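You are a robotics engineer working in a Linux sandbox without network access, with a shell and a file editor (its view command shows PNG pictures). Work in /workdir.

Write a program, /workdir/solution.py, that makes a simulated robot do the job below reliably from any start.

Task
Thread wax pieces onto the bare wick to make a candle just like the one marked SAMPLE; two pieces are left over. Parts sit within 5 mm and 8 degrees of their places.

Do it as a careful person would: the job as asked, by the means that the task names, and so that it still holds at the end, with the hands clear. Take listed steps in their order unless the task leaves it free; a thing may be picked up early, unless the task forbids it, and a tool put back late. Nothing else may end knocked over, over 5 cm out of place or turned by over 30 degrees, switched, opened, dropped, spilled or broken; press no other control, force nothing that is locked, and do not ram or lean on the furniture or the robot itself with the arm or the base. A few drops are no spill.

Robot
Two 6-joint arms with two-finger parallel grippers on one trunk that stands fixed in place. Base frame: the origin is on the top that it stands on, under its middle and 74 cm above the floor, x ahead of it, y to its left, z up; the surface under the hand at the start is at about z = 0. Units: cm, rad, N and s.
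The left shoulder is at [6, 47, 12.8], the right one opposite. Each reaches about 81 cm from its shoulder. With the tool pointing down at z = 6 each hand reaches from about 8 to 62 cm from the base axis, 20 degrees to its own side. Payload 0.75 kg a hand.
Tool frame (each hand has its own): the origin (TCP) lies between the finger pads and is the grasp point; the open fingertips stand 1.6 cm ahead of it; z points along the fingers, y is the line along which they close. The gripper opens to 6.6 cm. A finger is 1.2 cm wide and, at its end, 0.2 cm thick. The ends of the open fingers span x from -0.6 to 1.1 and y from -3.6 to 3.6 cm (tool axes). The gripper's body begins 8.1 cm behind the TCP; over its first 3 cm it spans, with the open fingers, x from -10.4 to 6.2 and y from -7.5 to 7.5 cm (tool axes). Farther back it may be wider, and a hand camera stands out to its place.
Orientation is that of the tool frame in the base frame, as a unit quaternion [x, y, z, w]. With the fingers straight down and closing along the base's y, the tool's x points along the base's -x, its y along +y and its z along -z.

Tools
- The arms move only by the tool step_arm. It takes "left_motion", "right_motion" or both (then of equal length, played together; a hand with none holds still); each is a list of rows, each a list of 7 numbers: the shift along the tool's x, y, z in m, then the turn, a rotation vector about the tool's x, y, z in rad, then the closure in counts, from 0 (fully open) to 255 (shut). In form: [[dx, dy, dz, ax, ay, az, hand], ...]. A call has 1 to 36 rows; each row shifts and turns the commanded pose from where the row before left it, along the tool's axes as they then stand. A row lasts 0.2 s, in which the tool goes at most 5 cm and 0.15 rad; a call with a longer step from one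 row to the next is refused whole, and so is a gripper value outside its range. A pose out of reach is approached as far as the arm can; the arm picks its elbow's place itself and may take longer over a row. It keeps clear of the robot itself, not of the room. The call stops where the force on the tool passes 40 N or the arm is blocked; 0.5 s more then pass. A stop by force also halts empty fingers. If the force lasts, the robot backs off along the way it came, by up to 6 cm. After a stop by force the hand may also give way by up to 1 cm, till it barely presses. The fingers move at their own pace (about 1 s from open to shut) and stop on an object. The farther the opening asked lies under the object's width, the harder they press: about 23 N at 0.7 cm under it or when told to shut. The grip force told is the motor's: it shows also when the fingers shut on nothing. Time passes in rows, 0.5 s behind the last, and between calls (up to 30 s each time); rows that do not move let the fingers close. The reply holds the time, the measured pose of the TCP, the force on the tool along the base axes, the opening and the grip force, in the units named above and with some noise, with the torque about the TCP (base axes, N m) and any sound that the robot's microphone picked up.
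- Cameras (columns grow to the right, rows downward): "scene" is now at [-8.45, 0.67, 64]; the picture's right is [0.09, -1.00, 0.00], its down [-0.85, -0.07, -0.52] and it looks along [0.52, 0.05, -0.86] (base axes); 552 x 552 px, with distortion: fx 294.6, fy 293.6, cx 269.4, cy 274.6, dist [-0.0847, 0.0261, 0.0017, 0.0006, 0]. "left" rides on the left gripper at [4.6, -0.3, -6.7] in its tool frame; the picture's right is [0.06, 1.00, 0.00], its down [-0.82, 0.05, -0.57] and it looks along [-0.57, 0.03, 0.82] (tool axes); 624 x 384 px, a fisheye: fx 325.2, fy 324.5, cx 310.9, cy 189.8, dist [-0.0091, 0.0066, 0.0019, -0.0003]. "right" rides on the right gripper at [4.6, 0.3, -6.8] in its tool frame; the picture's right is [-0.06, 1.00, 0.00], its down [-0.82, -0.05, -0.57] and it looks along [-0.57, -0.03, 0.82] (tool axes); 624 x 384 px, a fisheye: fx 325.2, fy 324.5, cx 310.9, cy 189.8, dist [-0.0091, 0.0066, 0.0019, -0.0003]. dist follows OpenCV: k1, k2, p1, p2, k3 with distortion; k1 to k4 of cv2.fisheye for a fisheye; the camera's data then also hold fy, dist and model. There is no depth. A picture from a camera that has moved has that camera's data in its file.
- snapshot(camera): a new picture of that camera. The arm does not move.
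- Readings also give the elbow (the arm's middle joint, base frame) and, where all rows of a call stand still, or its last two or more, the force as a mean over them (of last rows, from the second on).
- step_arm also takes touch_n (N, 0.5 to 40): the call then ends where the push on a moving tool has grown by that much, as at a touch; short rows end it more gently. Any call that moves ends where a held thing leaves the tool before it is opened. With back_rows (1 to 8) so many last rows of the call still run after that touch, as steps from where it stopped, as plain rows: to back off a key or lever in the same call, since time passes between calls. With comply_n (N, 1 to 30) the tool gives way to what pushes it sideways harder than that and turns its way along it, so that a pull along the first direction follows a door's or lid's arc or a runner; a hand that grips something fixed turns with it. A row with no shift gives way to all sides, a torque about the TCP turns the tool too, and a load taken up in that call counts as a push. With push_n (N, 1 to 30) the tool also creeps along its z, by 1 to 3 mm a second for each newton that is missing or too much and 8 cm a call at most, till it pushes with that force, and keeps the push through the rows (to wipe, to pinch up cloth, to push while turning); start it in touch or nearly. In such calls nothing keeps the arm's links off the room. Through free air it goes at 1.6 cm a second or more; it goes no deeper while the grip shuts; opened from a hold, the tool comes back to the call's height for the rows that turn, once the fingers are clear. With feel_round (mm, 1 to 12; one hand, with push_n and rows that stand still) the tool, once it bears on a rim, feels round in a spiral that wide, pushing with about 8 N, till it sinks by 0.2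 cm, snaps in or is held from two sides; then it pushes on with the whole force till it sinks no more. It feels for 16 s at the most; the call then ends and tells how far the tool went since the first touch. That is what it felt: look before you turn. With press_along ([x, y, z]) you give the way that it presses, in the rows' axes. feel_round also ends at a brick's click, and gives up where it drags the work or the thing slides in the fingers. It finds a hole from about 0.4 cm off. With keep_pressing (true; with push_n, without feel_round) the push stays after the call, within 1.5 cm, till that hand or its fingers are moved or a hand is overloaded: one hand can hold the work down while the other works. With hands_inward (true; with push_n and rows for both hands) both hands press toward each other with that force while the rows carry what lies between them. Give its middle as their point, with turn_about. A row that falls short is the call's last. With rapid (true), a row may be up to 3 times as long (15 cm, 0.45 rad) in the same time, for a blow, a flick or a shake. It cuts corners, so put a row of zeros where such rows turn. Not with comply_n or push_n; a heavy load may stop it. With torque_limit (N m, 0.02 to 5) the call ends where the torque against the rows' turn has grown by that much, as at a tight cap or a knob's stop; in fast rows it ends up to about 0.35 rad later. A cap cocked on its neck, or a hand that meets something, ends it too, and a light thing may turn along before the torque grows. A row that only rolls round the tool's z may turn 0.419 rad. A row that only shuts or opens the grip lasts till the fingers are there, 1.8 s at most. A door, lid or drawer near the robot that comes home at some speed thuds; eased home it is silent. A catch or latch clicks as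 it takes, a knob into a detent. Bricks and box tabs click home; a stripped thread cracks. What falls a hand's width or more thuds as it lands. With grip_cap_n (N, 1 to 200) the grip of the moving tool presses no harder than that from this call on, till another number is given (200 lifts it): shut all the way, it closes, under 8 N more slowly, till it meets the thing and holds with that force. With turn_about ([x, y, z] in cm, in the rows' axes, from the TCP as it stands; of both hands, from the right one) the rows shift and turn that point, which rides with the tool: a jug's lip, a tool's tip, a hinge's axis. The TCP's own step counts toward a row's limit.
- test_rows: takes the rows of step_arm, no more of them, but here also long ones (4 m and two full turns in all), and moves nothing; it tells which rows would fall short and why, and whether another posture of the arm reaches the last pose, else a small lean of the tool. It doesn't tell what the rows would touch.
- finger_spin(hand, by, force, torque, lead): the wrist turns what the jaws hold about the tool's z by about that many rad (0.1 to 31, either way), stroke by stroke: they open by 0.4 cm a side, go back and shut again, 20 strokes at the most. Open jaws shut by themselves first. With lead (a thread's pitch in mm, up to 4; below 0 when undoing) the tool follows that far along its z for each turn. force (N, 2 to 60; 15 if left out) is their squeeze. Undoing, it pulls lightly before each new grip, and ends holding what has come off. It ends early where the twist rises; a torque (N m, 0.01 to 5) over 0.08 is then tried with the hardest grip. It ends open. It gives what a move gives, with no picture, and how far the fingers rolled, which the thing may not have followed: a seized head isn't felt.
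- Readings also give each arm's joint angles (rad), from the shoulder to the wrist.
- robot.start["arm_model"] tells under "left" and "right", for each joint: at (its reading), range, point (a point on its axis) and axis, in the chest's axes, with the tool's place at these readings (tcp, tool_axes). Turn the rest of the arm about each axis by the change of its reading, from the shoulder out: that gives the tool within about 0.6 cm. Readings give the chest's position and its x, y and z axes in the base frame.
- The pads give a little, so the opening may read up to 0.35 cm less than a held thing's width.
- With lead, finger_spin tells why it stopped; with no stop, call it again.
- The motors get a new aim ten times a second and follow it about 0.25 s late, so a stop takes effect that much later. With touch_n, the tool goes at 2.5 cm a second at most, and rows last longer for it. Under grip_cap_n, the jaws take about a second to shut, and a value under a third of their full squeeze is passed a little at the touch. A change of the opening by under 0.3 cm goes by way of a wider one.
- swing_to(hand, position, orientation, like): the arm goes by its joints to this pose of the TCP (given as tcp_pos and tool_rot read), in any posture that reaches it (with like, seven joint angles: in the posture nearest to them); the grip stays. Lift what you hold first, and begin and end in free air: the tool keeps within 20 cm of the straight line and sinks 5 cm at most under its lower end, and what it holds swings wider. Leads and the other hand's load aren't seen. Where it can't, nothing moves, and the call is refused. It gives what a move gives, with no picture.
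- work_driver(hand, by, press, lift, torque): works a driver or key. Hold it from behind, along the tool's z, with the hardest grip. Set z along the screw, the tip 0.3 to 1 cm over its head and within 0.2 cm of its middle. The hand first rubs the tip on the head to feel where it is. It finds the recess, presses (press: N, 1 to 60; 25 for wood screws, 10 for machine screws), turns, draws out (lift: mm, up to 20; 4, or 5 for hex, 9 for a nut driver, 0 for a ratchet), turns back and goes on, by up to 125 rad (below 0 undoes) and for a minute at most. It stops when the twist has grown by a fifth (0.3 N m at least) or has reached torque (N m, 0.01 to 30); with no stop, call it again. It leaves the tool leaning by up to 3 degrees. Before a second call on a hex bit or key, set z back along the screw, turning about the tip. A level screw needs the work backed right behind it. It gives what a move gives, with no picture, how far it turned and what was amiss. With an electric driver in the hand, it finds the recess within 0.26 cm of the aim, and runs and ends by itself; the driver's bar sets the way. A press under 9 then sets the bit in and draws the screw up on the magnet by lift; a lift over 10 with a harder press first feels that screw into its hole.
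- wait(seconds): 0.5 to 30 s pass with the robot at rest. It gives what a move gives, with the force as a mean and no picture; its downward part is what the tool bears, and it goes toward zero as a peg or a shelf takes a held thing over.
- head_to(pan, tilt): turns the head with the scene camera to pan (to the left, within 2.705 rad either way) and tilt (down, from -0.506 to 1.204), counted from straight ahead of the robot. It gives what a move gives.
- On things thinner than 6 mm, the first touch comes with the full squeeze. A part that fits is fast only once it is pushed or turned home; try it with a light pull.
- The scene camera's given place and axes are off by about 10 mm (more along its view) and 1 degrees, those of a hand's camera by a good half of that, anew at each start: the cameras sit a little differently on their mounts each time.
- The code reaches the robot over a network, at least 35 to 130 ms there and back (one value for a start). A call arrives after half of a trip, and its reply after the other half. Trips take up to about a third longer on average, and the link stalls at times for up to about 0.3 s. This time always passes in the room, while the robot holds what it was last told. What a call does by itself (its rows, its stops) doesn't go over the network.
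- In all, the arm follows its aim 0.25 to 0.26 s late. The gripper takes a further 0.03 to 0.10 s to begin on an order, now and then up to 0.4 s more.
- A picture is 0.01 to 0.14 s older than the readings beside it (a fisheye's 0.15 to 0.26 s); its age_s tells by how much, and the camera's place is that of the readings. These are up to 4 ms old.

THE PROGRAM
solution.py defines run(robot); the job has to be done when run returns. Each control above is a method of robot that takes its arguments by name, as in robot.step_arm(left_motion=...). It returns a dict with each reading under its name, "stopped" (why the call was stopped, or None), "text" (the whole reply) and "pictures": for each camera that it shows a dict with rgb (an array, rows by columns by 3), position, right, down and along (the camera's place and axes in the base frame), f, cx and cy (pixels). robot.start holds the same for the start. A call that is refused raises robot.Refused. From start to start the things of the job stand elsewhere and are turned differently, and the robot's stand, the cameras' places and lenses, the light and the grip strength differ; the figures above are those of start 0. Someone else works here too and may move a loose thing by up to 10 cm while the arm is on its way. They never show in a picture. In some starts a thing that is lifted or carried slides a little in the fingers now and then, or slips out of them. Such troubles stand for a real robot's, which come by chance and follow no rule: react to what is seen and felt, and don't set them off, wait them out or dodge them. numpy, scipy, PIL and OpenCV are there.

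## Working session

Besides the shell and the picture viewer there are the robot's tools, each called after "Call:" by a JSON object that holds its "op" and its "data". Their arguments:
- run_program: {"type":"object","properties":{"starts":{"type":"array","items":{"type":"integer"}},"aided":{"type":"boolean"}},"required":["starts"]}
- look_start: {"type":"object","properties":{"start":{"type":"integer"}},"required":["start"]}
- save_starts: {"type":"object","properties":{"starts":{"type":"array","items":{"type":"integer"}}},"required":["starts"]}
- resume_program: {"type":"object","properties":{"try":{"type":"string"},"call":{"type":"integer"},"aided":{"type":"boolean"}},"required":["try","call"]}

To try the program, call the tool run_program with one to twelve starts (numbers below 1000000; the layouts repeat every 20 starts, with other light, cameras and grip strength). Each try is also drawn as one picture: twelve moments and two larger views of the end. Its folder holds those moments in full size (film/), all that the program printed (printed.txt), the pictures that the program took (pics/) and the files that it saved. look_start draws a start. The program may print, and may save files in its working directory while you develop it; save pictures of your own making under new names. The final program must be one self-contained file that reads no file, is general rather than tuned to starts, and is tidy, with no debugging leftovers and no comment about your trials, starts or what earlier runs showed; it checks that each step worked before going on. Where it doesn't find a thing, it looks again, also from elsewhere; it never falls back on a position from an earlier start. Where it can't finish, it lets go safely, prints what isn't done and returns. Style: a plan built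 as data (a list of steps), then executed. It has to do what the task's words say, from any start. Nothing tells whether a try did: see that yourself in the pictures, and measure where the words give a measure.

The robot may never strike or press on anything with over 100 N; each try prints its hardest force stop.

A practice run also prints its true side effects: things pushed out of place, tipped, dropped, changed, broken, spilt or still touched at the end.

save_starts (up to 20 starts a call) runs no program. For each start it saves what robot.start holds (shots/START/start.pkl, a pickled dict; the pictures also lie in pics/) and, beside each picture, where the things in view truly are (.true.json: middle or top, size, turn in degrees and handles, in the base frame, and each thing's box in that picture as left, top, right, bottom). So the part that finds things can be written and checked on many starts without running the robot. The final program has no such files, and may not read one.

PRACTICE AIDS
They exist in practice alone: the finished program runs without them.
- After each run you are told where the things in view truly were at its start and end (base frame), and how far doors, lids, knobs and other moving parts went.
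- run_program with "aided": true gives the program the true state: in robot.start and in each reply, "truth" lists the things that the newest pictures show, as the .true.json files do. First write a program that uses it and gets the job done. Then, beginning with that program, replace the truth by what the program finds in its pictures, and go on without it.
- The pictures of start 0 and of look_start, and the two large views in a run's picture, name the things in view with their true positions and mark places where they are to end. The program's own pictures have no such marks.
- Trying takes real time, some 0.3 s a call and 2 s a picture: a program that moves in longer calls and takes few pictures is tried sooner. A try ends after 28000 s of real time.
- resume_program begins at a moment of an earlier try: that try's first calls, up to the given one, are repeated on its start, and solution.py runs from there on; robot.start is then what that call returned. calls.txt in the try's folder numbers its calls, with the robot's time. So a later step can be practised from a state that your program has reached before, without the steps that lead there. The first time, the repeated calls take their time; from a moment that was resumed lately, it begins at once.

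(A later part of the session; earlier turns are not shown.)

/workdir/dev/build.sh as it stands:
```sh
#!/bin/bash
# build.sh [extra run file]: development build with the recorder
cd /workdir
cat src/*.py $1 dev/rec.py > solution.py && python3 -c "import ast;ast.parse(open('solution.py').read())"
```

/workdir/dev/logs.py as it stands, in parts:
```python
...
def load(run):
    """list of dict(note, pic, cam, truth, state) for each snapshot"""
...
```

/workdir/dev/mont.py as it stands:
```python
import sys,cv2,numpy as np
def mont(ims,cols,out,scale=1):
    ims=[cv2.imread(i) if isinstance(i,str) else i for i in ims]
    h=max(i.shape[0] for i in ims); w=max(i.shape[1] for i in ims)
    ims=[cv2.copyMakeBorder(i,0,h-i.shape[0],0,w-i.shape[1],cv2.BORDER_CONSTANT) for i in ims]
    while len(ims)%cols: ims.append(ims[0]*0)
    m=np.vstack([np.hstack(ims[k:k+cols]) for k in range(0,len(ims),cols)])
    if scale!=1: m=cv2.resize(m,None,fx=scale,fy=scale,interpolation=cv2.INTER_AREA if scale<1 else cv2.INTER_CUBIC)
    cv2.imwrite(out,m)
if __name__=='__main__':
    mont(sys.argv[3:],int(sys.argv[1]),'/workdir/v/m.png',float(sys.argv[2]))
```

```bash
cd /workdir; sed -n 1,350p src/50_job.py
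```

```text
# ------------------------------------------------------------------ the job

LEANS = np.radians([28, 37, 46])    # the fingers lean forward, so that the wick passes in front of the gripper's body
LEAN = LEANS[0]
TRAVEL_HEIGHT = 26.0
WATCH_GAP = 5.5          # so far over the wick, a held piece leaves its tip in view
FIRST_GAP, LAST_GAP = 2.2, 0.6    # the gaps at which the hole is set over the wick
WATCH_ANGLE = np.radians(130)    # between the headings of the hand that holds and the one that watches
LONGEST_SLIDE = 6.0      # how far a piece may be left to slide down the wick by itself
HOVER = 2.8              # from the grasp up to where the open fingers clear the piece
# How far over a piece's underside the fingertips' lowest corner is set.
TIP_RISE = {"disc": 0.2, "small disc": 0.2, "bead": 0.45, "cone": 0.12}
# The trunk: its foot as upright cylinders (x, y, radius, top), its mast as spheres.
FOOT = [(0, 0, 5.4, 5), (0, 0, 4.8, 7.5), (0, 0, 3.9, 13)]
MAST = np.linspace([0, 0, 13, 2.6], [-12, 0, 60, 3.0], 20)


def forward_of(heading):
    return np.array([np.cos(heading), np.sin(heading), 0.0])


def board_round(picture, centre):
    """For every tenth degree round a piece, how much of a board shows where a fingertip would come down."""
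    ways = np.array([forward_of(angle) for angle in np.radians(np.arange(0, 360, 10))])
    points = centre + np.array([3.2, 3.7, 4.2])[:, None, None] * ways
    return picture.sample(picture.likeness("board"), picture.pixel(picture.to_camera(points))).max(axis=0)


@dataclass
class Spot:
    """What is known of a loose piece."""
    centre: np.ndarray
    axis: np.ndarray
    board: np.ndarray
    seen_near: bool = False


@dataclass(frozen=True)
class Grasp:
    """A way to take a piece; the lean counts from the piece's own axis."""
    piece: Piece
    hand: Hand
    heading: float
    lean: float

    def seat(self):
        """The piece's middle in the tool frame, with the fingertips just over its underside."""
        shape, rot = self.piece.shape, tool_down(0, np.clip(self.lean, LEANS[0], LEANS[-1]))
        return [0.9, 0, 1.6] + np.array([0.15, 0, shape.height / 2 - TIP_RISE[shape.name]]) @ rot

    def pose(self, spot, back=0.0, up=0.0):
        """The fingertips on both sides of the piece; or so far back and up from there."""
        rot = turn_between(UP, spot.axis) @ tool_down(self.heading, self.lean)
        return spot.centre - rot @ self.seat() - back * forward_of(self.heading) + up * UP, rot

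    def look_pose(self, spot, up):
        """A pose over the grasp from which the hand's camera has the piece in the middle of its view."""
        lean = np.arcsin(self.pose(spot)[1][:, 2] @ forward_of(self.heading))
        return self.pose(spot, up * np.tan(min(lean, LEANS[-1]) + np.radians(15)) - 1, up)


def grasps_of(piece, spot, hand):
    """The grasps to choose from; a piece that lies steeply may also be taken just to be laid down flat."""
    headings = list(hand.heading_to(spot.centre) + np.radians(np.arange(-150, 151, 15)))
    steep = degrees_between(spot.axis, UP) > 12
    if steep:
        headings += [np.arctan2(way * spot.axis[1], way * spot.axis[0]) for way in (1, -1)]
    for heading in headings:
        slope = np.arctan2(spot.axis @ forward_of(heading), spot.axis[2])
        for lean in (*LEANS, *(LEANS + slope if steep else ())):
            yield Grasp(piece, hand, heading, lean)


def height_of_body(hand, q):
    """How far the hand, apart from its fingers, keeps over the table."""
    body = hand.spheres(q)[len(FINGER_SPHERES):]
    return (body[:, 2] - body[:, 3]).min()


@dataclass
class Offset:
    """How a held piece stands to the wick, in the base frame."""
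    aside: np.ndarray    # from the wick to the mouth of the hole
    gap: float           # from the wick's tip up to the piece's underside
    sure: bool           # whether both cameras saw the wick


class Workshop:
    """The robot at its table: what it knows, and the steps it can take."""

    def __init__(self, robot):
        self.robot = robot
        self.hands = [Hand(robot, side) for side in ("left", "right")]
        self.scene_cast = Picture(robot.start["pictures"]["scene"]).cast
        self.scene_error = np.zeros(3)
        self.head = robot.start["head pan, tilt"]
        self.dish = self.sample = None
        self.spots = {}
        self.wanted, self.layers = [], []
        self.grasp = self.origin = None
        self.held = None            # the held piece's middle and axis in the tool frame
        self.carries = 0            # how often it has been taken to the wick in this hold
        self.heading = None         # the holding hand's heading at the wick
        self.tip = None             # the wick's tip by the holding hand's readings
        self.watched_tip = None     # and by those of the watching hand
        self.over_wick = False      # whether the piece was last known over the wick
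        self.tried_grasps = []
        self.misses = []            # the pieces and places at which a near look found nothing

    def other(self, hand):
        return self.hands[hand is self.hands[0]]

    # ---- keeping clear

    def tall_things(self):
        things = list(FOOT)
        if self.dish is not None:
            things += [(*self.dish[:2], 0.3, DISH_LEVEL + WICK_TOP), (*self.dish[:2], DISC.radius, DISH_LEVEL + height_of(self.layers)),
                       (*self.sample[:2], DISC.radius, DISH_LEVEL + WICK_TOP)]
        return things

    def low_things(self, but):
        things = [(*spot.centre[:2], piece.shape.radius, piece.shape.height + BOARD_HEIGHT)
                  for piece, spot in self.spots.items() if piece != but]
        things += [(*hand.shoulder[:2], 10.5, 3) for hand in self.hands]
        return things + [(*self.dish[:2], DISH.radius, DISH_LEVEL + height_of([])), (*self.sample[:2], DISH.radius + 1.5, 3)]

    def clearance(self, hand, path):
        """The least gap on a path to the tall things, the arms' bases and the other arm."""
        other = self.other(hand)
        others, things = np.vstack([other.spheres(other.aim_q), MAST]), self.tall_things()
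        bases = [(*arm.shoulder[:2], 8, 16) for arm in self.hands]
        return min(min(gaps(spheres, things).min(), gaps(spheres[:len(HAND_SPHERES)], bases).min(), gap_between(spheres, others))
                   for spheres in (hand.spheres(q) for q in path))

    def rest_pose(self, hand):
        pos = np.array([32, np.sign(hand.shoulder[1]) * 42, 28.0])
        return pos, tool_down(hand.heading_to(pos), LEAN)

    def route(self, hand, pos, rot, height, detour=()):
        """Straight up to a height, across by the joints, and straight down to a pose; or None."""
        start, goal = hand.aim_pos, hand.solve(pos, rot)
        above = None if goal is None else hand.solve(np.r_[pos[:2], max(pos[2], height)], rot, goal)
        path = hand.straight(hand.aim_q, np.r_[start[:2], max(start[2], height)], hand.aim_rot, 3.0)
        down = None if above is None else hand.straight(above, pos, rot, 3.0)
        if path is None or down is None:
            return None
        for q in (*detour, above):
            path += hand.joint_line(path[-1], q)
        return path + down

    def travel(self, hand, pos, rot):
        """Takes a hand to a pose by the first way that keeps well clear, or else by the clearest."""
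        rest = [hand.solve(*self.rest_pose(hand))]
        ways = []
        for height, detour in ((TRAVEL_HEIGHT, ()), (21, ()), (32, ()), (TRAVEL_HEIGHT, rest), (21, rest)):
            path = self.route(hand, pos, rot, height, detour)
            if path is not None:
                ways.append((self.clearance(hand, path), path))
                if ways[-1][0] > min(3.5, self.clearance(hand, [path[0], path[-1]]) - 0.3):
                    break
        gap, path = max(ways, key=lambda way: way[0], default=(-1, None))
        note("  travel", hand.side, pos, "gap", gap, len(ways))  # DEV
        if path is None or gap < min(0.3, self.clearance(hand, [hand.aim_q]) - 0.3):
            raise Trouble(f"the {hand.side} arm has no clear way")
        hand.follow(path)

    def rest(self):
        for hand in sorted(self.hands, key=lambda hand: self.grasp is not None and hand is self.grasp.hand):
            pos, rot = self.rest_pose(hand)
            if np.linalg.norm(hand.aim_pos - pos) > 1:
                self.travel(hand, pos, rot)
            if hand.adrift:
                note("  before pin", hand.side, hand.pos - hand.aim_pos)  # DEV
                hand.pin_down()

    # ---- looking

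    def scene_picture(self):
        picture = Picture(self.robot.snapshot(camera="scene")["pictures"]["scene"], self.scene_cast)
        picture.pos -= self.scene_error
        return picture

    def loose_pieces(self, picture):
        """The loose pieces in a picture, and the pixels that the two candles hide."""
        sample, stack = (covered_by(picture, foot, 3.6, height) for foot, height in (
            (self.sample, WICK_TOP), (self.dish, height_of(self.layers) + 0.5)))
        hidden = {colour: sample | stack * any(piece.colour == colour for piece in self.layers) for colour in WAX_COLOURS}
        for foot in (self.sample, self.dish):
            hidden["white"] |= covered_by(picture, foot - 0.6 * UP, DISH.radius + 0.3, 1.2)
        for piece, centre in self.misses:
            if sum(other == piece and np.linalg.norm(centre - place) < 3 for other, place in self.misses) > 1:
                hidden[piece.colour] |= covered_by(picture, centre - UP, 3.5, 2)
        found = find_pieces(picture, [piece for piece in PIECES if piece not in self.layers], hidden)
        return {piece: Spot(centre, UP, board_round(picture, centre)) for piece, centre in found.items()}, sample | stack

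    def survey(self):
        """With the arms out of the way, finds the dishes and the loose pieces in the scene camera."""
        self.rest()
        picture = self.scene_picture()
        sample, dish = find_dishes(picture, self.layers, self.sample, self.dish)
        note("dishes", sample, dish)  # DEV
        if self.dish is None and (sample is None or dish is None):
            raise Trouble("the sample and the bare wick's dish are not both in view")
        self.sample, self.dish = (new if old is None or new is not None and np.linalg.norm(new - old) > 1.5 else old
                                  for old, new in ((self.sample, sample), (self.dish, dish)))
        spots, hidden = self.loose_pieces(picture)
        for piece, spot in self.spots.items():
            if picture.sample(ndimage.maximum_filter(hidden, 9).astype(float), picture.pixel(picture.to_camera([spot.centre])))[0]:
                spots[piece] = spot
        self.spots = spots
        note("survey", [f"{p} {s.centre[:2].round()}" for p, s in self.spots.items()])  # DEV

    def post_of(self, point, heading):
        """The pose from which a hand's camera sees a place on the table and a wick standing there."""
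        return np.r_[point[:2], 29] - 15 * forward_of(heading), tool_down(heading, np.radians(18))

    def posts(self, watcher):
        """The headings from which a hand can watch the wick, best first: clear, and across a holder's line of sight."""
        costs = {}
        for swing in np.radians(np.arange(-60, 61, 10)):
            heading = watcher.heading_to(self.dish) + swing
            q = watcher.solve(*self.post_of(self.dish, heading))
            if q is not None:
                amiss = 0 if self.held is None else abs(np.arccos(np.cos(heading - self.heading)) - WATCH_ANGLE)
                costs[heading] = abs(swing) + 6 * amiss - min(self.clearance(watcher, [q]), 4)
        return sorted(costs, key=costs.get)

    def watch_wick(self, watcher, within):
        """Takes a hand to a post from which the wick looks as it did from another one; gives the dish's middle."""
        like = ["white"] + [piece.colour for piece in self.layers]
        for heading in self.posts(watcher)[:6]:
            self.travel(watcher, *self.post_of(self.dish, heading))
            picture = watcher.look()
            guess = Sighting(picture.to_camera(self.dish), watcher.up @ picture.rot)
            dish = sight(picture, picture.likeness(*like), DISH, guess, within, 0.05)
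            if dish.score < 0.35:
                note("  dish", dish.support, dish.fill)  # DEV
                raise Trouble("the wick's dish is not where it was")
            axis, plain = wick_axis(picture, dish.centre, guess.axis, height_of(self.layers) + 0.3)
            foot, up = picture.to_base(dish.centre), picture.rot @ axis
            note("  dish", dish.support, dish.fill, foot, up, "wick", plain)  # DEV
            if plain > 0.3 and degrees_between(up, UP) < 12:
                watcher.uprights.append((heading, up))
                if any(abs(heading - old) > 0.1 and degrees_between(up, seen) < 1.3 for old, seen in watcher.uprights):
                    watcher.up, self.watched_tip = up, foot + WICK_TOP * up
                    return foot
        raise Trouble("no upright wick shows on the dish")

    def find_wick_dish(self):
        """Both hands look at the dish from near, which also tells how far off the scene camera is."""
        feet = [self.watch_wick(hand, 7) for hand in self.hands]
        error = (self.dish - np.mean(feet, axis=0)) * [1, 1, 0]
        self.scene_error += error
        self.dish, self.sample, self.spots = self.dish - error, self.sample - error, {}
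        tip = np.mean([foot + WICK_TOP * hand.up for foot, hand in zip(feet, self.hands)], axis=0)
        for hand in self.hands:
            hand.tip_error = tip - self.dish - WICK_TOP * UP

    def check_stack(self, piece, watcher):
        """Counts a piece as threaded where the watching hand sees it on top of the stack."""
        picture = watcher.look()
        middle = self.watched_tip - (WICK_TOP - height_of(self.layers) - piece.shape.height / 2) * watcher.up
        guess = Sighting(picture.to_camera(middle), watcher.up @ picture.rot)
        seen = sight(picture, picture.likeness(piece.colour), replace(piece.shape, holed=False), guess, 2, 0.05, depth_doubt=0.03)
        note("  top", seen.support, seen.fill, picture.rot @ (seen.centre - guess.centre))  # DEV
        if seen.score > 0.3 and np.linalg.norm(seen.centre - guess.centre) < 1.0:
            self.layers.append(piece)
            self.over_wick = False
        return piece in self.layers

    def read_candle(self, foot):
        """Reads a candle's pieces from several sides, until two views agree."""
        views = []
        for hand in self.hands:
            for swing in np.radians([0, 20, -20, 40, -40]):
                heading = hand.heading_to(foot) + swing
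                pose = np.r_[foot[:2], 15.5] - 15.5 * forward_of(heading), tool_down(heading, np.radians(35))
                q = hand.solve(*pose)
                if q is not None:
                    cost = abs(swing) + np.linalg.norm(foot - hand.shoulder) / 20 - min(self.clearance(hand, [q]), 4)
                    views.append((cost, hand, pose))
        readings = []
        for _, hand, pose in sorted(views, key=lambda view: view[0])[:5]:
            if self.clearance(hand, [hand.solve(*pose)]) < 2:
                continue
            self.travel(hand, *pose)
            picture = hand.look()
            layers, plain = read_stack(picture, picture.to_camera(foot), UP @ picture.rot)
            note("  read", hand.side, [str(piece) for piece in layers], plain)  # DEV
            if plain > 0.35:
                if layers in readings:
                    return layers
                readings.append(layers)
        raise Trouble("no two views of the candle agree")

    def read_sample(self):
        self.rest()
        self.wanted = self.read_candle(self.sample)

    def other_views(self):
        """Pictures of the table with the head turned, and then from the hands."""
        for pan in (0.6, -0.6):
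            self.robot.head_to(pan=pan, tilt=self.head[1])
            picture = self.scene_picture()
            self.robot.head_to(pan=self.head[0], tilt=self.head[1])
            yield picture
        for hand in self.hands:
            side = np.sign(hand.shoulder[1])
            for point in (self.dish, self.sample, (8, side * 5), (50, side * 25), (40, side * 55), (0, side * 20)):
                pose = self.post_of(point, hand.heading_to(point))
                q = hand.solve(*pose)
                if q is not None and self.clearance(hand, [q]) > 2:
                    self.travel(hand, *pose)
                    yield hand.look()
            self.rest()

    def find(self, piece):
        """Finds a piece on the table, unless it is in the fingers or has come to lie on the stack."""
        self.survey()
        if self.held is not None:
            return
        if self.over_wick:
            for watcher in self.hands:
                self.watch_wick(watcher, 4)
                if self.check_stack(piece, watcher):
                    return
                self.rest()
            self.over_wick = False
        if piece in self.spots:
            return
        for picture in self.other_views():
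            spot = self.loose_pieces(picture)[0].get(piece)
            if spot is not None:
                self.spots[piece] = spot
                return self.rest()
        self.misses.clear()
        raise Trouble(f"the {piece} is nowhere in view")

    # ---- picking

    def grasp_cost(self, grasp):
        """How awkward a grasp is; infinite where it cannot be done."""
        hand, spot = grasp.hand, self.spots[grasp.piece]
        poses = [grasp.pose(spot), grasp.pose(spot, 0, HOVER + RUN_UP), grasp.look_pose(spot, 4), grasp.look_pose(spot, 8),
                 grasp.pose(spot, 0, 21 - spot.centre[2])]
        path = []
        for pose in poses:
```

```bash
cd /workdir; sed -n 351,700p src/50_job.py; cat src/60_plan.py
```

```text
            path.append(hand.solve(*pose, path[-1] if path else None))
            if path[-1] is None:
                return np.inf
        tall = self.clearance(hand, path)
        if tall < 0.3 or height_of_body(hand, path[0]) < 1:
            return np.inf
        low = min(gaps(hand.spheres(q)[:len(HAND_SPHERES)], self.low_things(grasp.piece)).min() for q in path[:3])
        swing = np.arccos(np.cos(grasp.heading - hand.heading_to(spot.centre)))
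        sides = (int(round(np.degrees(grasp.heading) / 10)) + np.array([[8, 9, 10], [26, 27, 28]])) % 36
        rot = poses[0][1]
        if grasp.lean in LEANS:
            view = hand.view_under(grasp.piece.shape, grasp.seat(), spot.axis @ rot)
            hold = 4 * (grasp.lean - LEAN) + max(20 - np.sum(view > FIRST_GAP + 0.6), 0) / 5
        else:
            hold = 4 + 2 * max(abs(grasp.lean) - LEAN, 0)
        tried = sum((old.piece, old.hand) == (grasp.piece, hand) and np.cos(grasp.heading - old.heading) > 0.9
                    for old in self.tried_grasps)
        return (hold + swing + np.linalg.norm(spot.centre - hand.shoulder) / 25 + 2 * tried
                + max(4 - tall, 0) ** 2 / 3 + 3 * max(1 - low, 0) ** 2 + 1.5 * spot.board[sides].max(axis=1).sum()
                + 60 * max(abs(rot[2, 1]) - 0.06, 0) ** 2 + 10 * max(0.5 - path[0][4], 0))

    def robot_allows(self, grasp):
        """Whether the robot, which keeps clear of itself, would go all the way to a grasp and a little beyond."""
        hand, spot = grasp.hand, self.spots[grasp.piece]
        path = self.route(hand, *grasp.look_pose(spot, 8), 21)
        if path is None:
            return False
        path = path[-1::-3][::-1]
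        for pose in (grasp.look_pose(spot, 4), grasp.pose(spot, 0, HOVER), grasp.pose(spot, 0, -0.8)):
            path.append(hand.solve(*pose, path[-1]))
            if path[-1] is None:
                return False
        return hand.would_reach(path)

    def choose_grasp(self, piece, present=None):
        """The easiest grasp; the present one is kept where it is nearly as good."""
        costs = {grasp: self.grasp_cost(grasp) for hand in self.hands for grasp in grasps_of(piece, self.spots[piece], hand)}
        if present is not None:
            costs[present] = self.grasp_cost(present) - 1
        for grasp in sorted(costs, key=costs.get)[:30]:
            note("  grasp choice", grasp.hand.side, "cost", costs[grasp], "swing", np.degrees(grasp.heading - grasp.hand.heading_to(self.spots[piece].centre)), "lean", np.degrees(grasp.lean))  # DEV
            if costs[grasp] < np.inf and self.robot_allows(grasp):
                return grasp
        raise Trouble(f"no hand gets at the {piece}")

    def sight_piece(self, hand, piece, within):
        """Looks at a loose piece from near and notes where it is and how it lies."""
        picture, spot, shape = hand.look(), self.spots[piece], piece.shape
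        like, up = picture.likeness(piece.colour), UP @ picture.rot
        guess = Sighting(picture.to_camera(spot.centre), spot.axis @ picture.rot)
        seen = sight(picture, like, shape, guess, within, 0.3, tipped(guess.axis, 25, 5))
        if seen.score < 0.6 and not spot.seen_near:
            axes = tipped(up, 50, 8) + tipped(up, 90, 10) + (tipped(up, 135, 8) + [-up] if shape is CONE else [])
            fallen = max((sight(picture, like, shape, Sighting(guess.centre, axis), within, 0.3) for axis in axes),
                         key=lambda fit: fit.score)
            seen = fallen if fallen.score > max(seen.score + 0.1, 0.45) else seen
        centre, axis = picture.to_base(seen.centre), picture.rot @ seen.axis
        note("  piece", seen.support, seen.fill, seen.hole, centre, axis)  # DEV
        nearest = min((other for other in self.spots if other.colour == piece.colour),
                      key=lambda other: np.linalg.norm(self.spots[other].centre - centre))
        least = 0.2 if np.linalg.norm(centre - spot.centre) < 1 else 0.38
        if seen.score < least or not -1.5 < centre[2] < 7 or nearest != piece:
            self.misses.append((piece, self.spots.pop(piece).centre))
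            raise Trouble(f"the {piece} is not where it was")
        spot.centre, spot.axis, spot.seen_near = centre, -axis if axis[2] < 0 and shape is not CONE else axis, True

    def reach_for(self, piece):
        """Brings the open fingers to both sides of a piece."""
        spot = self.spots[piece]
        self.grasp = grasp = self.choose_grasp(piece)
        self.travel(grasp.hand, *grasp.look_pose(spot, 8))
        try:
            self.sight_piece(grasp.hand, piece, 5)
            better = self.choose_grasp(piece, grasp)
        finally:
            self.tried_grasps.append(grasp)
        if better != grasp:
            if better.hand is not grasp.hand:
                self.rest()
            self.grasp = self.tried_grasps[-1] = grasp = better
            self.travel(grasp.hand, *grasp.look_pose(spot, 8))
            self.sight_piece(grasp.hand, piece, 5)
        hand, forward = grasp.hand, forward_of(grasp.heading)
        hand.go_straight(*grasp.look_pose(spot, 4))
        self.sight_piece(hand, piece, 2.5)
        hand.lag = None
        for _ in range(4):
            hand.come_down_to(*grasp.pose(spot, 0, HOVER), 0.2)
            hand.slide((grasp.pose(spot)[0] - hand.pos)[2] * UP, 0.7)
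            self.sight_piece(hand, piece, 1.5)
            miss = hand.pos - grasp.pose(spot)[0]
            note("  miss", miss @ forward, miss @ hand.rot[:, 1], miss[2])  # DEV
            if abs(miss @ forward) < 0.35 and abs(miss @ hand.rot[:, 1]) < 0.45 and -0.3 < miss[2] < 0.25:
                return
            hand.slide(HOVER * UP)
        raise Trouble(f"the fingers do not get round the {piece}")

    def sight_held(self, piece):
        """Looks at the piece in the fingers and notes how it sits there."""
        hand = self.grasp.hand
        picture = hand.look()
        guess = hand.from_tool(*self.held)
        seen = sight(picture, picture.likeness(piece.colour), piece.shape, guess, 1.5, 0.3, tipped(guess.axis, 25, 4))
        note("  held", seen.support, seen.fill, seen.hole, *hand.to_tool(seen), hand.width)  # DEV
        if seen.score < 0.2 or not hand.holds(piece.shape):
            raise Trouble(f"the {piece} is not between the fingers")
        self.held = hand.to_tool(seen)
        return picture, seen

    def take(self, piece):
        hand, self.origin = self.grasp.hand, self.spots.pop(piece)
        self.held = (self.origin.centre - hand.pos) @ hand.rot * [1, 0, 1], self.origin.axis @ hand.rot
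        self.carries = 0
        hand.set_width(0)
        hand.slide(4 * UP, 1.0)
        self.sight_held(piece)

    def free_places(self, piece):
        """Places on the bare table with room all round, best first."""
        self.survey()
        picture, things = self.scene_picture(), self.low_things(piece) + FOOT
        places = np.mgrid[12:49:3, -36:37:3, 0:1].reshape(3, -1).T + piece.shape.height / 2 * UP
        room = gaps(np.column_stack([places - 5 * UP, np.zeros(len(places))]), [(*thing[:3], 30) for thing in things])
        bare = np.array([board_round(picture, place).max() < 0.3 for place in places])
        costs = np.abs(places[:, 1]) / 10 + np.linalg.norm(places - self.origin.centre, axis=1) / 20 - np.minimum(room, 8)
        return [places[k] for k in np.argsort(costs) if bare[k] and room[k] > 4.5][:15]

    def laying_poses(self, place):
        """The poses that set the held piece down at a place, the most level first."""
        hand, shape, (centre, axis) = self.grasp.hand, self.grasp.piece.shape, self.held
        axis = -axis if axis[2] > 0 and shape is not CONE else axis
        for part in np.linspace(1, 0, 11):
            for heading in [hand.heading_to(place) + swing for swing in np.radians([0, 40, -40])] + [self.grasp.heading]:
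                rot = tool_down(heading, LEAN)
                rot = turn(part * rotvec_of(turn_between(rot @ axis, UP))) @ rot
                slope = np.arccos(np.clip((rot @ axis)[2], -1, 1))
                rise = max(r * np.sin(slope) - z * np.cos(slope) for r, z in shape.rings) - shape.height / 2
                pos = place + (rise + 0.3) * UP - rot @ centre
                q = hand.solve(pos, rot)
                if (q is not None and height_of_body(hand, q) > 1.5 and self.clearance(hand, [q]) > 1
                        and gaps(hand.spheres(q)[:len(HAND_SPHERES)], self.low_things(self.grasp.piece)).min() > 0
                        and self.route(hand, pos, rot, 21) is not None):
                    yield slope, pos, rot

    def put_down(self):
        """Lays the held piece down as level as the arm can hold it: where there is room, or else where it came from."""
        hand, piece = self.grasp.hand, self.grasp.piece
        places = self.free_places(piece) if hand.holds(piece.shape) else []
        fallback = (np.pi, *self.grasp.pose(self.origin, 0, 0.3))
        poses = [next(self.laying_poses(place), fallback) for place in places + [self.origin.centre]]
        slope, pos, rot = min(poses, key=lambda pose: round(pose[0] / 0.3))
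        note("  put down", len(places), "slope", np.degrees(slope), pos)  # DEV
        self.travel(hand, pos + 3 * UP, rot)
        self.over_wick = False
        hand.slide((pos - hand.pos)[2] * UP, 0.7)
        self.open_hand()
        self.tried_grasps = [grasp for grasp in self.tried_grasps if grasp.lean in LEANS]

    def open_hand(self):
        self.grasp.hand.set_width(OPEN_WIDTH)
        self.held = None

    def sits_well(self, piece):
        """Whether the hand can still thread the piece as it sits in the fingers."""
        try:
            self.sight_held(piece)
            self.choose_heading(piece)
        except Trouble:
            return False
        return True

    def get_clear(self, piece):
        """Parks both arms; a piece that sits badly in the fingers is laid down, and empty fingers are opened."""
        if self.held is not None:
            self.grasp.hand.stand()
            if not self.grasp.hand.holds(piece.shape, 2.0):
                self.open_hand()
        self.rest()
        if self.held is not None and (not self.sits_well(piece) or self.carries >= 2):
            self.put_down()
            self.rest()

    # ---- threading

    def level_pose(self, piece, mouth, heading):
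        """The pose that holds the piece level with the lower mouth of its hole at that point."""
        centre, axis = self.held
        rot = tool_down(heading, LEAN)
        rot = turn_between(rot @ axis, self.grasp.hand.up) @ rot
        return mouth - rot @ (centre - axis * piece.shape.height / 2), rot

    def depth(self, piece):
        """How far down the wick the hand can take the piece: to the stack, or till the wick's tip nears the hand."""
        centre, axis = self.held
        lengths = np.arange(0, WICK_TOP - height_of(self.layers) - 0.25, 0.05)
        tips = centre + (lengths[:, None] - piece.shape.height / 2) * axis
        body = HAND_SPHERES[len(FINGER_SPHERES):]
        near = (np.linalg.norm(tips[:, None] - body[:, :3], axis=2) - body[:, 3]).min(axis=1) < 0.2
        return lengths[np.argmax(near) if near.any() else -1]

    def choose_heading(self, piece):
        """The heading in which the arm most easily follows the piece down the wick."""
        hand, tip, depth = self.grasp.hand, self.expected_tip(), self.depth(piece)
        bare, view = WICK_TOP - height_of(self.layers), hand.view_under(piece.shape, *self.held) - LAST_GAP
        headings = []
        for swing in np.radians([0, 20, -20, 40, -40]):
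            heading = hand.heading_to(self.dish) + swing
            top = hand.solve(*self.level_pose(piece, tip + WATCH_GAP * UP, heading))
            path = None if top is None else hand.straight(top, *self.level_pose(piece, tip - (depth + 1) * UP, heading), 1.5)
            if path is not None:
                headings.append((abs(swing) + 4 * max(0.5 - min(q[4] for q in path), 0), heading))
        note("  heading", len(headings), "depth", depth, "fall", bare - depth, "view", view[[0, -1]] if len(view) else None)  # DEV
        if not headings or bare - depth > LONGEST_SLIDE or np.sum((view > 0.5) & (view < bare - 0.3)) < 5:
            raise Trouble(f"the {piece} sits askew in the fingers")
        return min(headings)[1]

    def expected_tip(self):
        return self.dish + WICK_TOP * UP + self.grasp.hand.tip_error

    def carry(self, piece):
        """Holds the piece level over the wick."""
        self.heading, self.tip = self.choose_heading(piece), self.expected_tip()
        if self.carries:
            self.grasp.hand.tip_doubt = 2.4
        self.over_wick, self.carries = True, self.carries + 1
        self.travel(self.grasp.hand, *self.level_pose(piece, self.tip + WATCH_GAP * UP, self.heading))

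    def measure(self, piece):
        """The held piece's offset from the wick, each camera telling the part across its own view."""
        hand, watcher, shape = self.grasp.hand, self.other(self.grasp.hand), piece.shape
        low = height_of(self.layers) + 0.3
        own, held = self.sight_held(piece)
        mouth = own.to_base(held.centre - held.axis * shape.height / 2)
        sideways = hand.rot[:, 1]
        foot = self.tip + sideways * (sideways @ (self.expected_tip() - self.tip)) - WICK_TOP * hand.up
        own_normal, own_plain = find_wick(own, own.to_camera(foot), hand.up @ own.rot, low, WICK_TOP - 0.5,
                                          hand.tip_doubt, silhouette(own, shape, held))
        own_normal = own.rot @ own_normal if own_plain > 0.35 else unit(np.cross(hand.up, self.tip - own.pos))
        tip = self.tip - own_normal * (own_normal @ (self.tip - own.pos))

        side = watcher.look()
        side_tip, side_up = side.to_camera(self.watched_tip), watcher.up @ side.rot
        guess = Sighting(side_tip + (own.to_base(held.centre) - tip) @ side.rot,
                         unit(side_up + (own.rot @ held.axis - hand.up) @ side.rot))
        across = unit(np.cross(guess.axis, guess.centre))
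        bare = replace(shape, half=across * np.sign(side.rot @ across @ forward_of(self.heading)))
        seen = sight(side, side.likeness(piece.colour), bare, guess, 2.5, 0.01, depth_doubt=1.0)
        side_normal, side_plain = find_wick(side, side_tip - WICK_TOP * side_up, side_up, low, WICK_TOP - 0.2, 0.6,
                                            silhouette(side, shape, seen), 0.005)
        if side_plain < 0.25:
            side_normal = unit(np.cross(side_up, side_tip))
        side_mouth = seen.centre - seen.axis * shape.height / 2

        aside = np.linalg.solve([side.rot @ side_normal, own_normal, UP], [side_normal @ side_mouth, own_normal @ (mouth - own.pos), 0])
        rough, ray = side.rot @ (side_mouth - side_tip), side.rot @ side_mouth
        gap = rough[2] + ray[2] * (aside - rough)[:2] @ ray[:2] / (ray[:2] @ ray[:2])
        note("  measure", seen.support, seen.fill, seen.hole, "wick", side_plain, own_plain, "rough", rough, "aside", aside[:2], "gap", gap, "tilt", np.degrees(own_normal @ own.rot @ held.axis), "creep", hand.creep, "tip", mouth - aside - gap * UP)  # DEV
        if seen.score < 0.25:
            raise Trouble(f"the watching camera does not find the {piece}")
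        self.tip = mouth - aside - gap * UP
        return Offset(aside, float(gap), own_plain > 0.35 and side_plain > 0.25)

    def align(self, piece):
        """Brings the hole from well over the wick to just over its tip."""
        hand = self.grasp.hand
        self.watch_wick(self.other(hand), 4)
        hand.lag, found, gap = None, False, FIRST_GAP
        for attempt in range(10):
            hand.come_down_to(*self.level_pose(piece, self.tip + gap * UP, self.heading), 0.1, 1 if gap > LAST_GAP else 3)
            before, offset = self.tip, self.measure(piece)
            found = found or offset.sure
            if attempt == 3 and not found:
                raise Trouble("the wick does not show under the piece")
            level = degrees_between(hand.rot @ self.held[1], hand.up) < 4
            if found and level and np.linalg.norm(offset.aside) < 0.13 + 0.01 * attempt and offset.gap < 1.0:
                return offset
            steady = offset.sure and np.linalg.norm(self.tip - before) < 1
            gap = LAST_GAP if steady else max(gap - 0.7, LAST_GAP)
        raise Trouble(f"the {piece} does not come to rest over the wick")

    def try_on(self, piece):
        """Lowers the piece a little at a time; gives its offset once the wick is in the hole, else None."""
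        hand = self.grasp.hand
        offset = self.align(piece)
        axis = self.held[1]
        for aim, least in ((-0.35, 0.5), (-1.2, -0.45), (-1.3, -0.8)):
            hand.slide((aim - offset.gap) * UP, 0.4)
            offset = self.measure(piece)
            note("  try on", aim, "gap", offset.gap, "turned", degrees_between(axis, self.held[1]))  # DEV
            if offset.gap > least or np.linalg.norm(offset.aside) > 0.5 or degrees_between(axis, self.held[1]) > 7:
                return None
            if offset.gap < -0.8:
                return offset
        return None

    def lower(self, piece, gap):
        """Takes a threaded piece down the wick; a touch ends that early."""
        hand = self.grasp.hand
        height = hand.pos[2]
        try:
            hand.slide(-max(self.depth(piece) + gap, 0) * UP, 1.0, touch_n=12)
        except Trouble as trouble:
            note("  lowering ended", trouble)  # DEV
            if hand.pos[2] > height:
                raise

    def thread(self, piece):
        """Sets the piece on the wick and lowers it to the stack."""
        hand = self.grasp.hand
        for _ in range(3):
            offset = self.try_on(piece)
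            if offset is not None:
                return self.lower(piece, offset.gap)
            hand.slide((WATCH_GAP + 1) * UP)
            self.sight_held(piece)
            self.choose_heading(piece)
        raise Trouble(f"the wick does not enter the {piece}")

    def let_go(self, piece):
        """Opens the fingers, lifts them off the wick and checks that the piece lies on the stack."""
        hand = self.grasp.hand
        self.open_hand()
        hand.slide((self.tip[2] + 4.5 - hand.pos[2]) * UP, 2.5)
        if not self.check_stack(piece, self.other(hand)):
            raise Trouble(f"the {piece} does not show on top of the stack")
        hand.tip_error, hand.tip_doubt = self.tip - self.dish - WICK_TOP * UP, 1.1

    def check_candle(self):
        self.rest()
        layers = self.read_candle(self.dish)
        if layers != self.wanted:
            raise Trouble("the candle reads " + ", ".join(map(str, layers)))


# ------------------------------------------------------------------ the plan

MOST_SETBACKS = 10    # for one piece


@dataclass(frozen=True)
class Step:
    """One of the workshop's actions, for one piece or for the job as a whole."""
    action: str
    piece: Piece = None
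    needs_empty_hand: bool = False

    def is_due(self, shop):
        return self.piece not in shop.layers and not (self.needs_empty_hand and shop.held is not None)

    def do(self, shop):
        getattr(shop, self.action)(*([self.piece] if self.piece else []))


OPENING = [Step("survey"), Step("find_wick_dish"), Step("read_sample")]
CLOSING = [Step("check_candle"), Step("rest")]


def plan_for(pieces):
    return [step for piece in pieces for step in (
        Step("get_clear", piece),
        Step("find", piece),
        Step("reach_for", piece, needs_empty_hand=True),
        Step("take", piece, needs_empty_hand=True),
        Step("carry", piece),
        Step("thread", piece),
        Step("let_go", piece),
    )] + CLOSING


def execute(shop, plan):
    """Does the steps in order. After a setback, the steps for that piece begin anew. Tells whether all were done."""
    at, setbacks = 0, []
    while at < len(plan):
        step = plan[at]
        try:
            if step.is_due(shop):
                note("==", step.action, step.piece)  # DEV
                step.do(shop)
            at += 1
        except (Trouble, shop.robot.Refused) as trouble:
            print(f"{step.action}: {trouble}")
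            note("TROUBLE", step.action, trouble)  # DEV
            setbacks.append(step.piece)
            if setbacks.count(step.piece) >= MOST_SETBACKS:
                return False
            at = [other.piece for other in plan].index(step.piece)
    return True


def give_up(shop):
    """Lays down what is held, parks the arms and says what is left undone."""
    for action in ([shop.put_down] if shop.held is not None else []) + [shop.rest]:
        try:
            action()
        except (Trouble, shop.robot.Refused) as trouble:
            print(trouble)
    missing = [str(piece) for piece in shop.wanted if piece not in shop.layers]
    if not shop.wanted:
        print("Not done: the sample could not be read, so nothing is threaded.")
    elif missing:
        print("Not done: still to be threaded are the " + ", the ".join(missing) + ".")
    else:
        print("Not done: the finished candle could not be confirmed to match the sample.")


def run(robot):
    shop = Workshop(robot)
    if execute(shop, OPENING) and execute(shop, plan_for(shop.wanted)):
        print("The candle matches the sample.")
    else:
        give_up(shop)
```

```bash
cd /workdir; cat dev/rec.py dev/summ.py dev/ed.py dev/logs.py dev/show.py; ls runs; df -h /workdir | tail -1; free -m; nproc
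```

```text
import pickle as _pickle, time as _time
np.set_printoptions(suppress=True, linewidth=250, precision=2)
_LOG = []
_TXT = []


def note(*parts):
    text = " ".join("%.2f" % p if isinstance(p, (float, np.floating)) else str(p) for p in parts)
    with open('notes.txt', 'a') as f:
        f.write("%4d %s\n" % (sum(e[0] != 'note' for e in _LOG) - 1, text))
    _LOG.append(('note', {'text': text}, None))


def _lean(reply):
    reply = dict(reply)
    reply['pictures'] = {c: {k: v for k, v in p.items() if k != 'rgb'} for c, p in reply.get('pictures', {}).items()}
    return reply


class Recorder:
    def __init__(self, robot):
        self._r = robot; self.start = robot.start; self.Refused = robot.Refused; _LOG.clear(); _TXT.clear(); _LOG.append(('start', {}, _lean(robot.start)))
        open('notes.txt', 'w').close()
    def __getattr__(self, name):
        f = getattr(self._r, name)
        def call(**kw):
            r = f(**kw)
            _LOG.append((name, kw, _lean(r)))
            return r
        return call


_run = run


def run(robot):
    try:
        _run(Recorder(robot))
    except Exception:
        import traceback
        note(traceback.format_exc()); print(traceback.format_exc()[-600:])
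    finally:
        import resource
        note("peak MB", resource.getrusage(resource.RUSAGE_SELF).ru_maxrss // 1024, "cpu", _time.process_time())
        open('log.00', 'wb').write(_pickle.dumps(_LOG))
import sys,glob,re
for d in sorted(glob.glob('/workdir/runs/%s_start*'%sys.argv[1]),key=lambda d:int(d.split('start')[1])):
    try: T=open(d+'/notes.txt').read().split('\n')
    except Exception: print(d,'no notes');continue
    piece='';per={};order=[]
    for l in T:
        if '== ' in l:
            piece=' '.join(l.split()[3:]);per.setdefault(piece,dict(g=0,m=0,t=0,c=0))
        for k,w in (('g',' miss '),('m',' measure '),('t','try on -0.35'),('c','grasp choice')):
            if w in l: per[piece][k]+=1
    print(d.split('/')[-1],' '.join('%s:%d/%d/%d'%(p[:3],v['g'],v['m'],v['t']) for p,v in per.items() if p!='None'))
    for l in T:
        if 'TROUBLE' in l or 'Error' in l or 'lowering ended' in l: print('    ',l[:150])
def sub(f,a,b):
    f='/workdir/src/'+f;s=open(f).read();assert s.count(a)==1,(f,a,s.count(a));open(f,'w').write(s.replace(a,b))
def between(f,a,b,new):
    f='/workdir/src/'+f;s=open(f).read();assert s.count(a)==1,(f,a,s.count(a));i=s.index(a);j=s.index(b,i+1) if b else len(s);open(f,'w').write(s[:i]+new+s[j:])
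import pickle,numpy as np,cv2,glob,sys,json
from mont import mont
class Lazy(dict):
    def __missing__(self,k):
        if k!='rgb': raise KeyError(k)
        return np.ascontiguousarray(cv2.imread(self['file'])[:,:,::-1])
def raw(run):
    log=pickle.loads(b''.join(open(f,'rb').read() for f in sorted(glob.glob(f'/workdir/runs/{run}/log.*'))))
    files={c:sorted(glob.glob(f'/workdir/runs/{run}/pics/*_{c}.png'),key=lambda f:int(f.split('/')[-1].split('_')[0])) for c in ('scene','left','right')}
    for name,kw,r in log:
        for c,p in list(((r or {}).get('pictures') or {}).items()):
            if files[c]:
                f=files[c].pop(0)
                if 'rgb' not in p: r['pictures'][c]=Lazy(p,file=f)
                else: p['file']=f
    return log
def pic_file(f):
    d=Lazy(json.load(open(f[:-4]+'.json')),file=f);return d
def load(run):
    """list of dict(note, pic, cam, truth, state) for each snapshot"""
    log=raw(run)
    out=[];note={};state=log[0][2];n=0
    for name,kw,r in log[1:]:
        if name=='note':
            note=kw
            if out and out[-1]['call']==n and 'text' in kw: out[-1]['after'].append(kw['text'].strip())
            continue
        n+=1
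        if name=='snapshot':
            out.append(dict(note=note,call=n,after=[],cam=kw['camera'],pic=r['pictures'][kw['camera']],truth={o['name']:o for o in r.get('truth',[])},state=state,start=log[0][2],run=run))
        elif r is not None and 'left_tcp_pos' in r: state=r
    return out
def calls(run): return [e for e in raw(run) if e[0]!='note']
def bgr(s): return np.ascontiguousarray(s['pic']['rgb'][:,:,::-1])
def truth_of(start,cam='scene'):
    T={}
    for f in glob.glob(f'/workdir/shots/{start}/pics/*.true.json'):
        d=json.load(open(f))
        for o in (d if isinstance(d,list) else d.get('things',d.get('truth',[]))): T[o['name']]=o
    return T
from logs import *
run=sys.argv[1];L={s['call']:s for s in load(run)};ims=[]
for c in sys.argv[4:]:
    im=bgr(L[int(c)]);cv2.putText(im,c+' '+L[int(c)]['cam'],(3,im.shape[0]-6),0,.6,(255,255,255),2);ims.append(im)
mont(ims,int(sys.argv[2]),'/workdir/v/m.png',float(sys.argv[3]))
002_start0
005_start0
005_start12
005_start2
005_start8
006_start0
006_start1
007_start0
007_start1
008_start0
008_start1
009_start0
009_start2
009_start4
009_start5
010_start2
011_start1
011_start10
011_start11
011_start3
011_start5
011_start6
011_start8
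011_start9
012_start8
013_start11
013_start13
013_start14
013_start15
013_start17
013_start19
013_start6
013_start7
013_start8
013_start9
014_start5
015_start5
016_start10
016_start12
016_start13
016_start14
016_start15
016_start16
016_start17
016_start18
016_start19
016_start3
016_start7
016_start8
017_start0
017_start10
017_start12
017_start13
017_start14
017_start17
017_start18
017_start7
/dev/vda        252G  3.8G   78G   5% /
               total        used        free      shared  buff/cache   available
Mem:            3984         354        3218          13         646        3630
Swap:              0           0           0
2
```

```bash
cd /workdir/dev; cat lib.py; grep -l "find_pieces\|loose_pieces" *.py; grep -l "read_stack" *.py; ./build.sh && echo built
```

```text
import glob as _g
for _f in sorted(_g.glob('/workdir/src/*.py')):
    exec(compile(open(_f).read(), _f, 'exec'))
np.set_printoptions(suppress=True,linewidth=200,precision=2)
def shape_of(name):
    if 'dish' in name: return DISH
    return SMALL_DISC if 'orange' in name else {'disc':DISC,'bead':BEAD,'cone':CONE}[name.split()[2]]
def draw(im,P,shape,s,k=1,col=(0,255,0)):
    for p in P.pixel(outline(shape,s.centre,s.axis,60)):
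        cv2.circle(im,(int((p[0]+.5)*k),int((p[1]+.5)*k)),1,col,-1)
    p=P.pixel(s.centre+s.axis*shape.height/2);cv2.circle(im,(int((p[0]+.5)*k),int((p[1]+.5)*k)),2,(0,255,255),-1)
def crop(P,shape,s,size=220,txt='',col=(0,255,0)):
    px=P.pixel(outline(shape,s.centre,s.axis,60));m=px.mean(0);h=np.abs(px-m).max()*1.25;k=size/2/h
    M=np.array([[k,0,size/2-k*m[0]],[0,k,size/2-k*m[1]]])
    im=cv2.warpAffine(P.rgb[:,:,::-1].astype(np.uint8),M,(size,size),flags=cv2.INTER_CUBIC)
    for p in px: cv2.circle(im,tuple((M@[*p,1]).round().astype(int)),1,col,-1)
    cv2.circle(im,tuple((M@[*P.pixel(s.centre+s.axis*shape.height/2),1]).round().astype(int)),2,(0,255,255),-1)
    cv2.putText(im,txt,(2,12),0,.42,(255,255,255))
    return im
_M={}
def mount_of(start,side):
    key=(id(start),side)
    if key not in _M:
        class R: pass
        R.start=start
        a=Arm(R,side);P=Picture(start['pictures'][side])
        Rn=a.rot_at.T@P.rot;tn=a.rot_at.T@(P.pos-a.tcp_at)
        _M[key]=(Rn,tn,*fit_mount(P,Rn,tn)[:2],P.cast)
    return _M[key]
def hand_picture(s):
    Rn,tn,Rm,tm,cast=mount_of(s['start'],s['cam'])
    P=Picture(s['pic'],cast);Rt=P.rot@Rn.T;pt=P.pos-Rt@tn
    P.rot=Rt@Rm;P.pos=pt+Rt@tm;P.tool=(Rt,pt)
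    return P
def note(*a): print(*['%.2f'%p if isinstance(p,(float,np.floating)) else p for p in a])
solution_011.py
t11.py
t12.py
solution_011.py
t10.py
t9.py
built
```

```bash
cd /workdir/dev; for f in t10.py t11.py t12.py; do echo "## $f"; cat $f; done; ls ../shots/3 ../shots/3/pics; python3 -c "
import json;d=json.load(open('/workdir/shots/3/pics/000_scene.true.json'));print(json.dumps(d)[:1500])"
```

```text
## t10.py
from logs import *; from lib import *
import time
rng=np.random.default_rng(0)
want='blue disc,white bead,pink disc,yellow bead,green disc,purple bead,orange small disc,red cone'
for r in ('005_start0','005_start2','005_start8','005_start12'):
    L=load(r);T={}
    for s in L: T.update(s['truth'])
    for s in L:
        if s['note']['what']=='sample':
            P=hand_picture(s);D=np.array(T['sample candle']['centre']) if 'sample candle' in T else np.array(truth_of(int(r[9:])+20)['sample candle']['centre']);D[2]=.6
            out=[]
            for k in range(10):
                t=time.time();l,w=read_stack(P,P.to_camera(D+rng.normal(size=3)*[1.2,1.2,.4]),turn(rng.normal(size=3)*.02)@UP@P.rot)
                l=','.join(map(str,l));out.append(('ok' if l==want else l)+' %.2f'%w)
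            print(out,time.time()-t)
## t11.py
from logs import *; from lib import *
import time
name=lambda p:f"{p.colour} wax {p.shape.name.split()[-1]}"
def test(tag,pic,T):
    t=time.time();P=Picture(pic);S,D=find_dishes(P);o=[]
    off=D-T['wick dish']['centre'] if D is not None else np.zeros(3)
    hid=np.zeros(P.light.shape,bool)
    for n,c in(('sample candle',S),('wick dish',D)):
        if c is None:o.append(n+(' MISSING' if n in T else ' unseen'))
        elif n not in T:o.append(n+' ghost?')
        elif np.linalg.norm((c-T[n]['centre']-off)[:2])>1.6:o.append(n+' off %s'%(c-T[n]['centre']-off)[:2])
    if S is not None: hid|=hidden_by_candle(P,S)
    if D is not None: hid|=silhouette(P,DISH,Sighting(P.to_camera(D),UP@P.rot))
    F=find_pieces(P,PIECES,hid);E=[]
    for p in PIECES:
        n=name(p)
        if p not in F:
            if n in T:o.append(n+' MISSING')
        elif n not in T:o.append(n+' ghost? %s'%F[p])
        else:
            e=np.linalg.norm((F[p]-T[n]['centre']-off)[:2]);E.append(e)
            if e>2.2:o.append(n+' off %.1f'%e)
    if o: print(tag,'%.1fs max %.1f'%(time.time()-t,max(E)),o)
for r in ('005_start0','005_start2','005_start8','005_start12'):
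    s=load(r)[0];test(r,s['pic'],s['truth'])
for k in range(60):
    st=pickle.load(open(f'/workdir/shots/{k}/start.pkl','rb'))
    test(k,st['pictures']['scene'],truth_of(k))
## t12.py
from logs import *; from lib import *
ims=[]
for k in ('r',18,26,43,47,56,24,34,44):
    pic=load('005_start0')[0]['pic'] if k=='r' else pickle.load(open(f'/workdir/shots/{k}/start.pkl','rb'))['pictures']['scene']
    P=Picture(pic);S,D=find_dishes(P);hid=np.zeros(P.light.shape,bool)
    if S is not None: hid|=hidden_by_candle(P,S)
    if D is not None: hid|=silhouette(P,DISH,Sighting(P.to_camera(D),UP@P.rot))
    im=pic['rgb'][:,:,::-1].copy()
    for p,c in find_pieces(P,PIECES,hid).items():
        if p.colour in('white','green'):
            x=P.pixel(P.to_camera(c)).astype(int);cv2.circle(im,tuple(x),15,(255,0,255));cv2.putText(im,str(p),tuple(x+[12,0]),0,.4,(255,0,0))
    ims.append(im[100:480])
mont(ims,3,'/workdir/v/m.png')
../shots/3:
pics
start.pkl

../shots/3/pics:
000_left.json
000_left.png
000_left.true.json
000_right.json
000_right.png
000_right.true.json
000_scene.json
000_scene.png
000_scene.true.json
{"time_s": 0.0, "things": [{"name": "wick dish", "centre": [31.1, -6.1, 8.9], "size": [11.0, 11.0, 17.9], "yaw": 57.0, "tilt": 0, "foot_top_z": [0.0, 17.9], "box": [290, 229, 332, 291]}, {"name": "blue wax disc", "centre": [9.7, -24.8, 0.8], "size": [5.4, 5.4, 1.5], "yaw": 54.0, "tilt": 0, "foot_top_z": [0.0, 1.5], "box": [376, 348, 402, 375]}, {"name": "white wax bead", "centre": [44.0, -2.3, 1.1], "size": [4.4, 4.4, 2.2], "yaw": -120.0, "tilt": 0, "foot_top_z": [0.0, 2.2], "box": [292, 224, 307, 239]}, {"name": "pink wax disc", "centre": [48.0, 18.5, 0.8], "size": [5.4, 5.4, 1.5], "yaw": 122.0, "tilt": 0, "foot_top_z": [0.0, 1.5], "box": [221, 208, 239, 224]}, {"name": "yellow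 wax bead", "centre": [17.9, -7.7, 1.1], "size": [4.4, 4.4, 2.2], "yaw": -97.0, "tilt": 0, "foot_top_z": [0.0, 2.2], "box": [306, 309, 324, 328]}, {"name": "green wax disc", "centre": [5.6, 21.2, 0.8], "size": [5.4, 5.4, 1.5], "yaw": 39.0, "tilt": 0, "foot_top_z": [0.0, 1.5], "box": [170, 342, 195, 367]}, {"name": "purple wax bead", "centre": [28.3, -19.2, 2.0], "size": [4.4, 4.4, 2.2], "yaw": 154.0, "tilt": 0, "foot_top_z": [0.9, 3.1], "box": [353, 276, 371, 293]}, {"name": "orange wax disc", "centre": [9.2, 1.5, 0.8], "size": [4.8, 4.8, 1.5], "yaw": 79.0, "tilt": 0, "foot_top_z": [0.0, 1.5], "box": [261, 339, 283, 362]}, {"name": "red wax cone", "centre": [5.2, 30.0, 1.1], "size": [4.0, 4.0, 2.2], "yaw": 180.0, "tilt": 0, "foot_top_z": [0.0, 2.2], "box": [135, 342, 155, 361]}, {"name": "white wax dis
```

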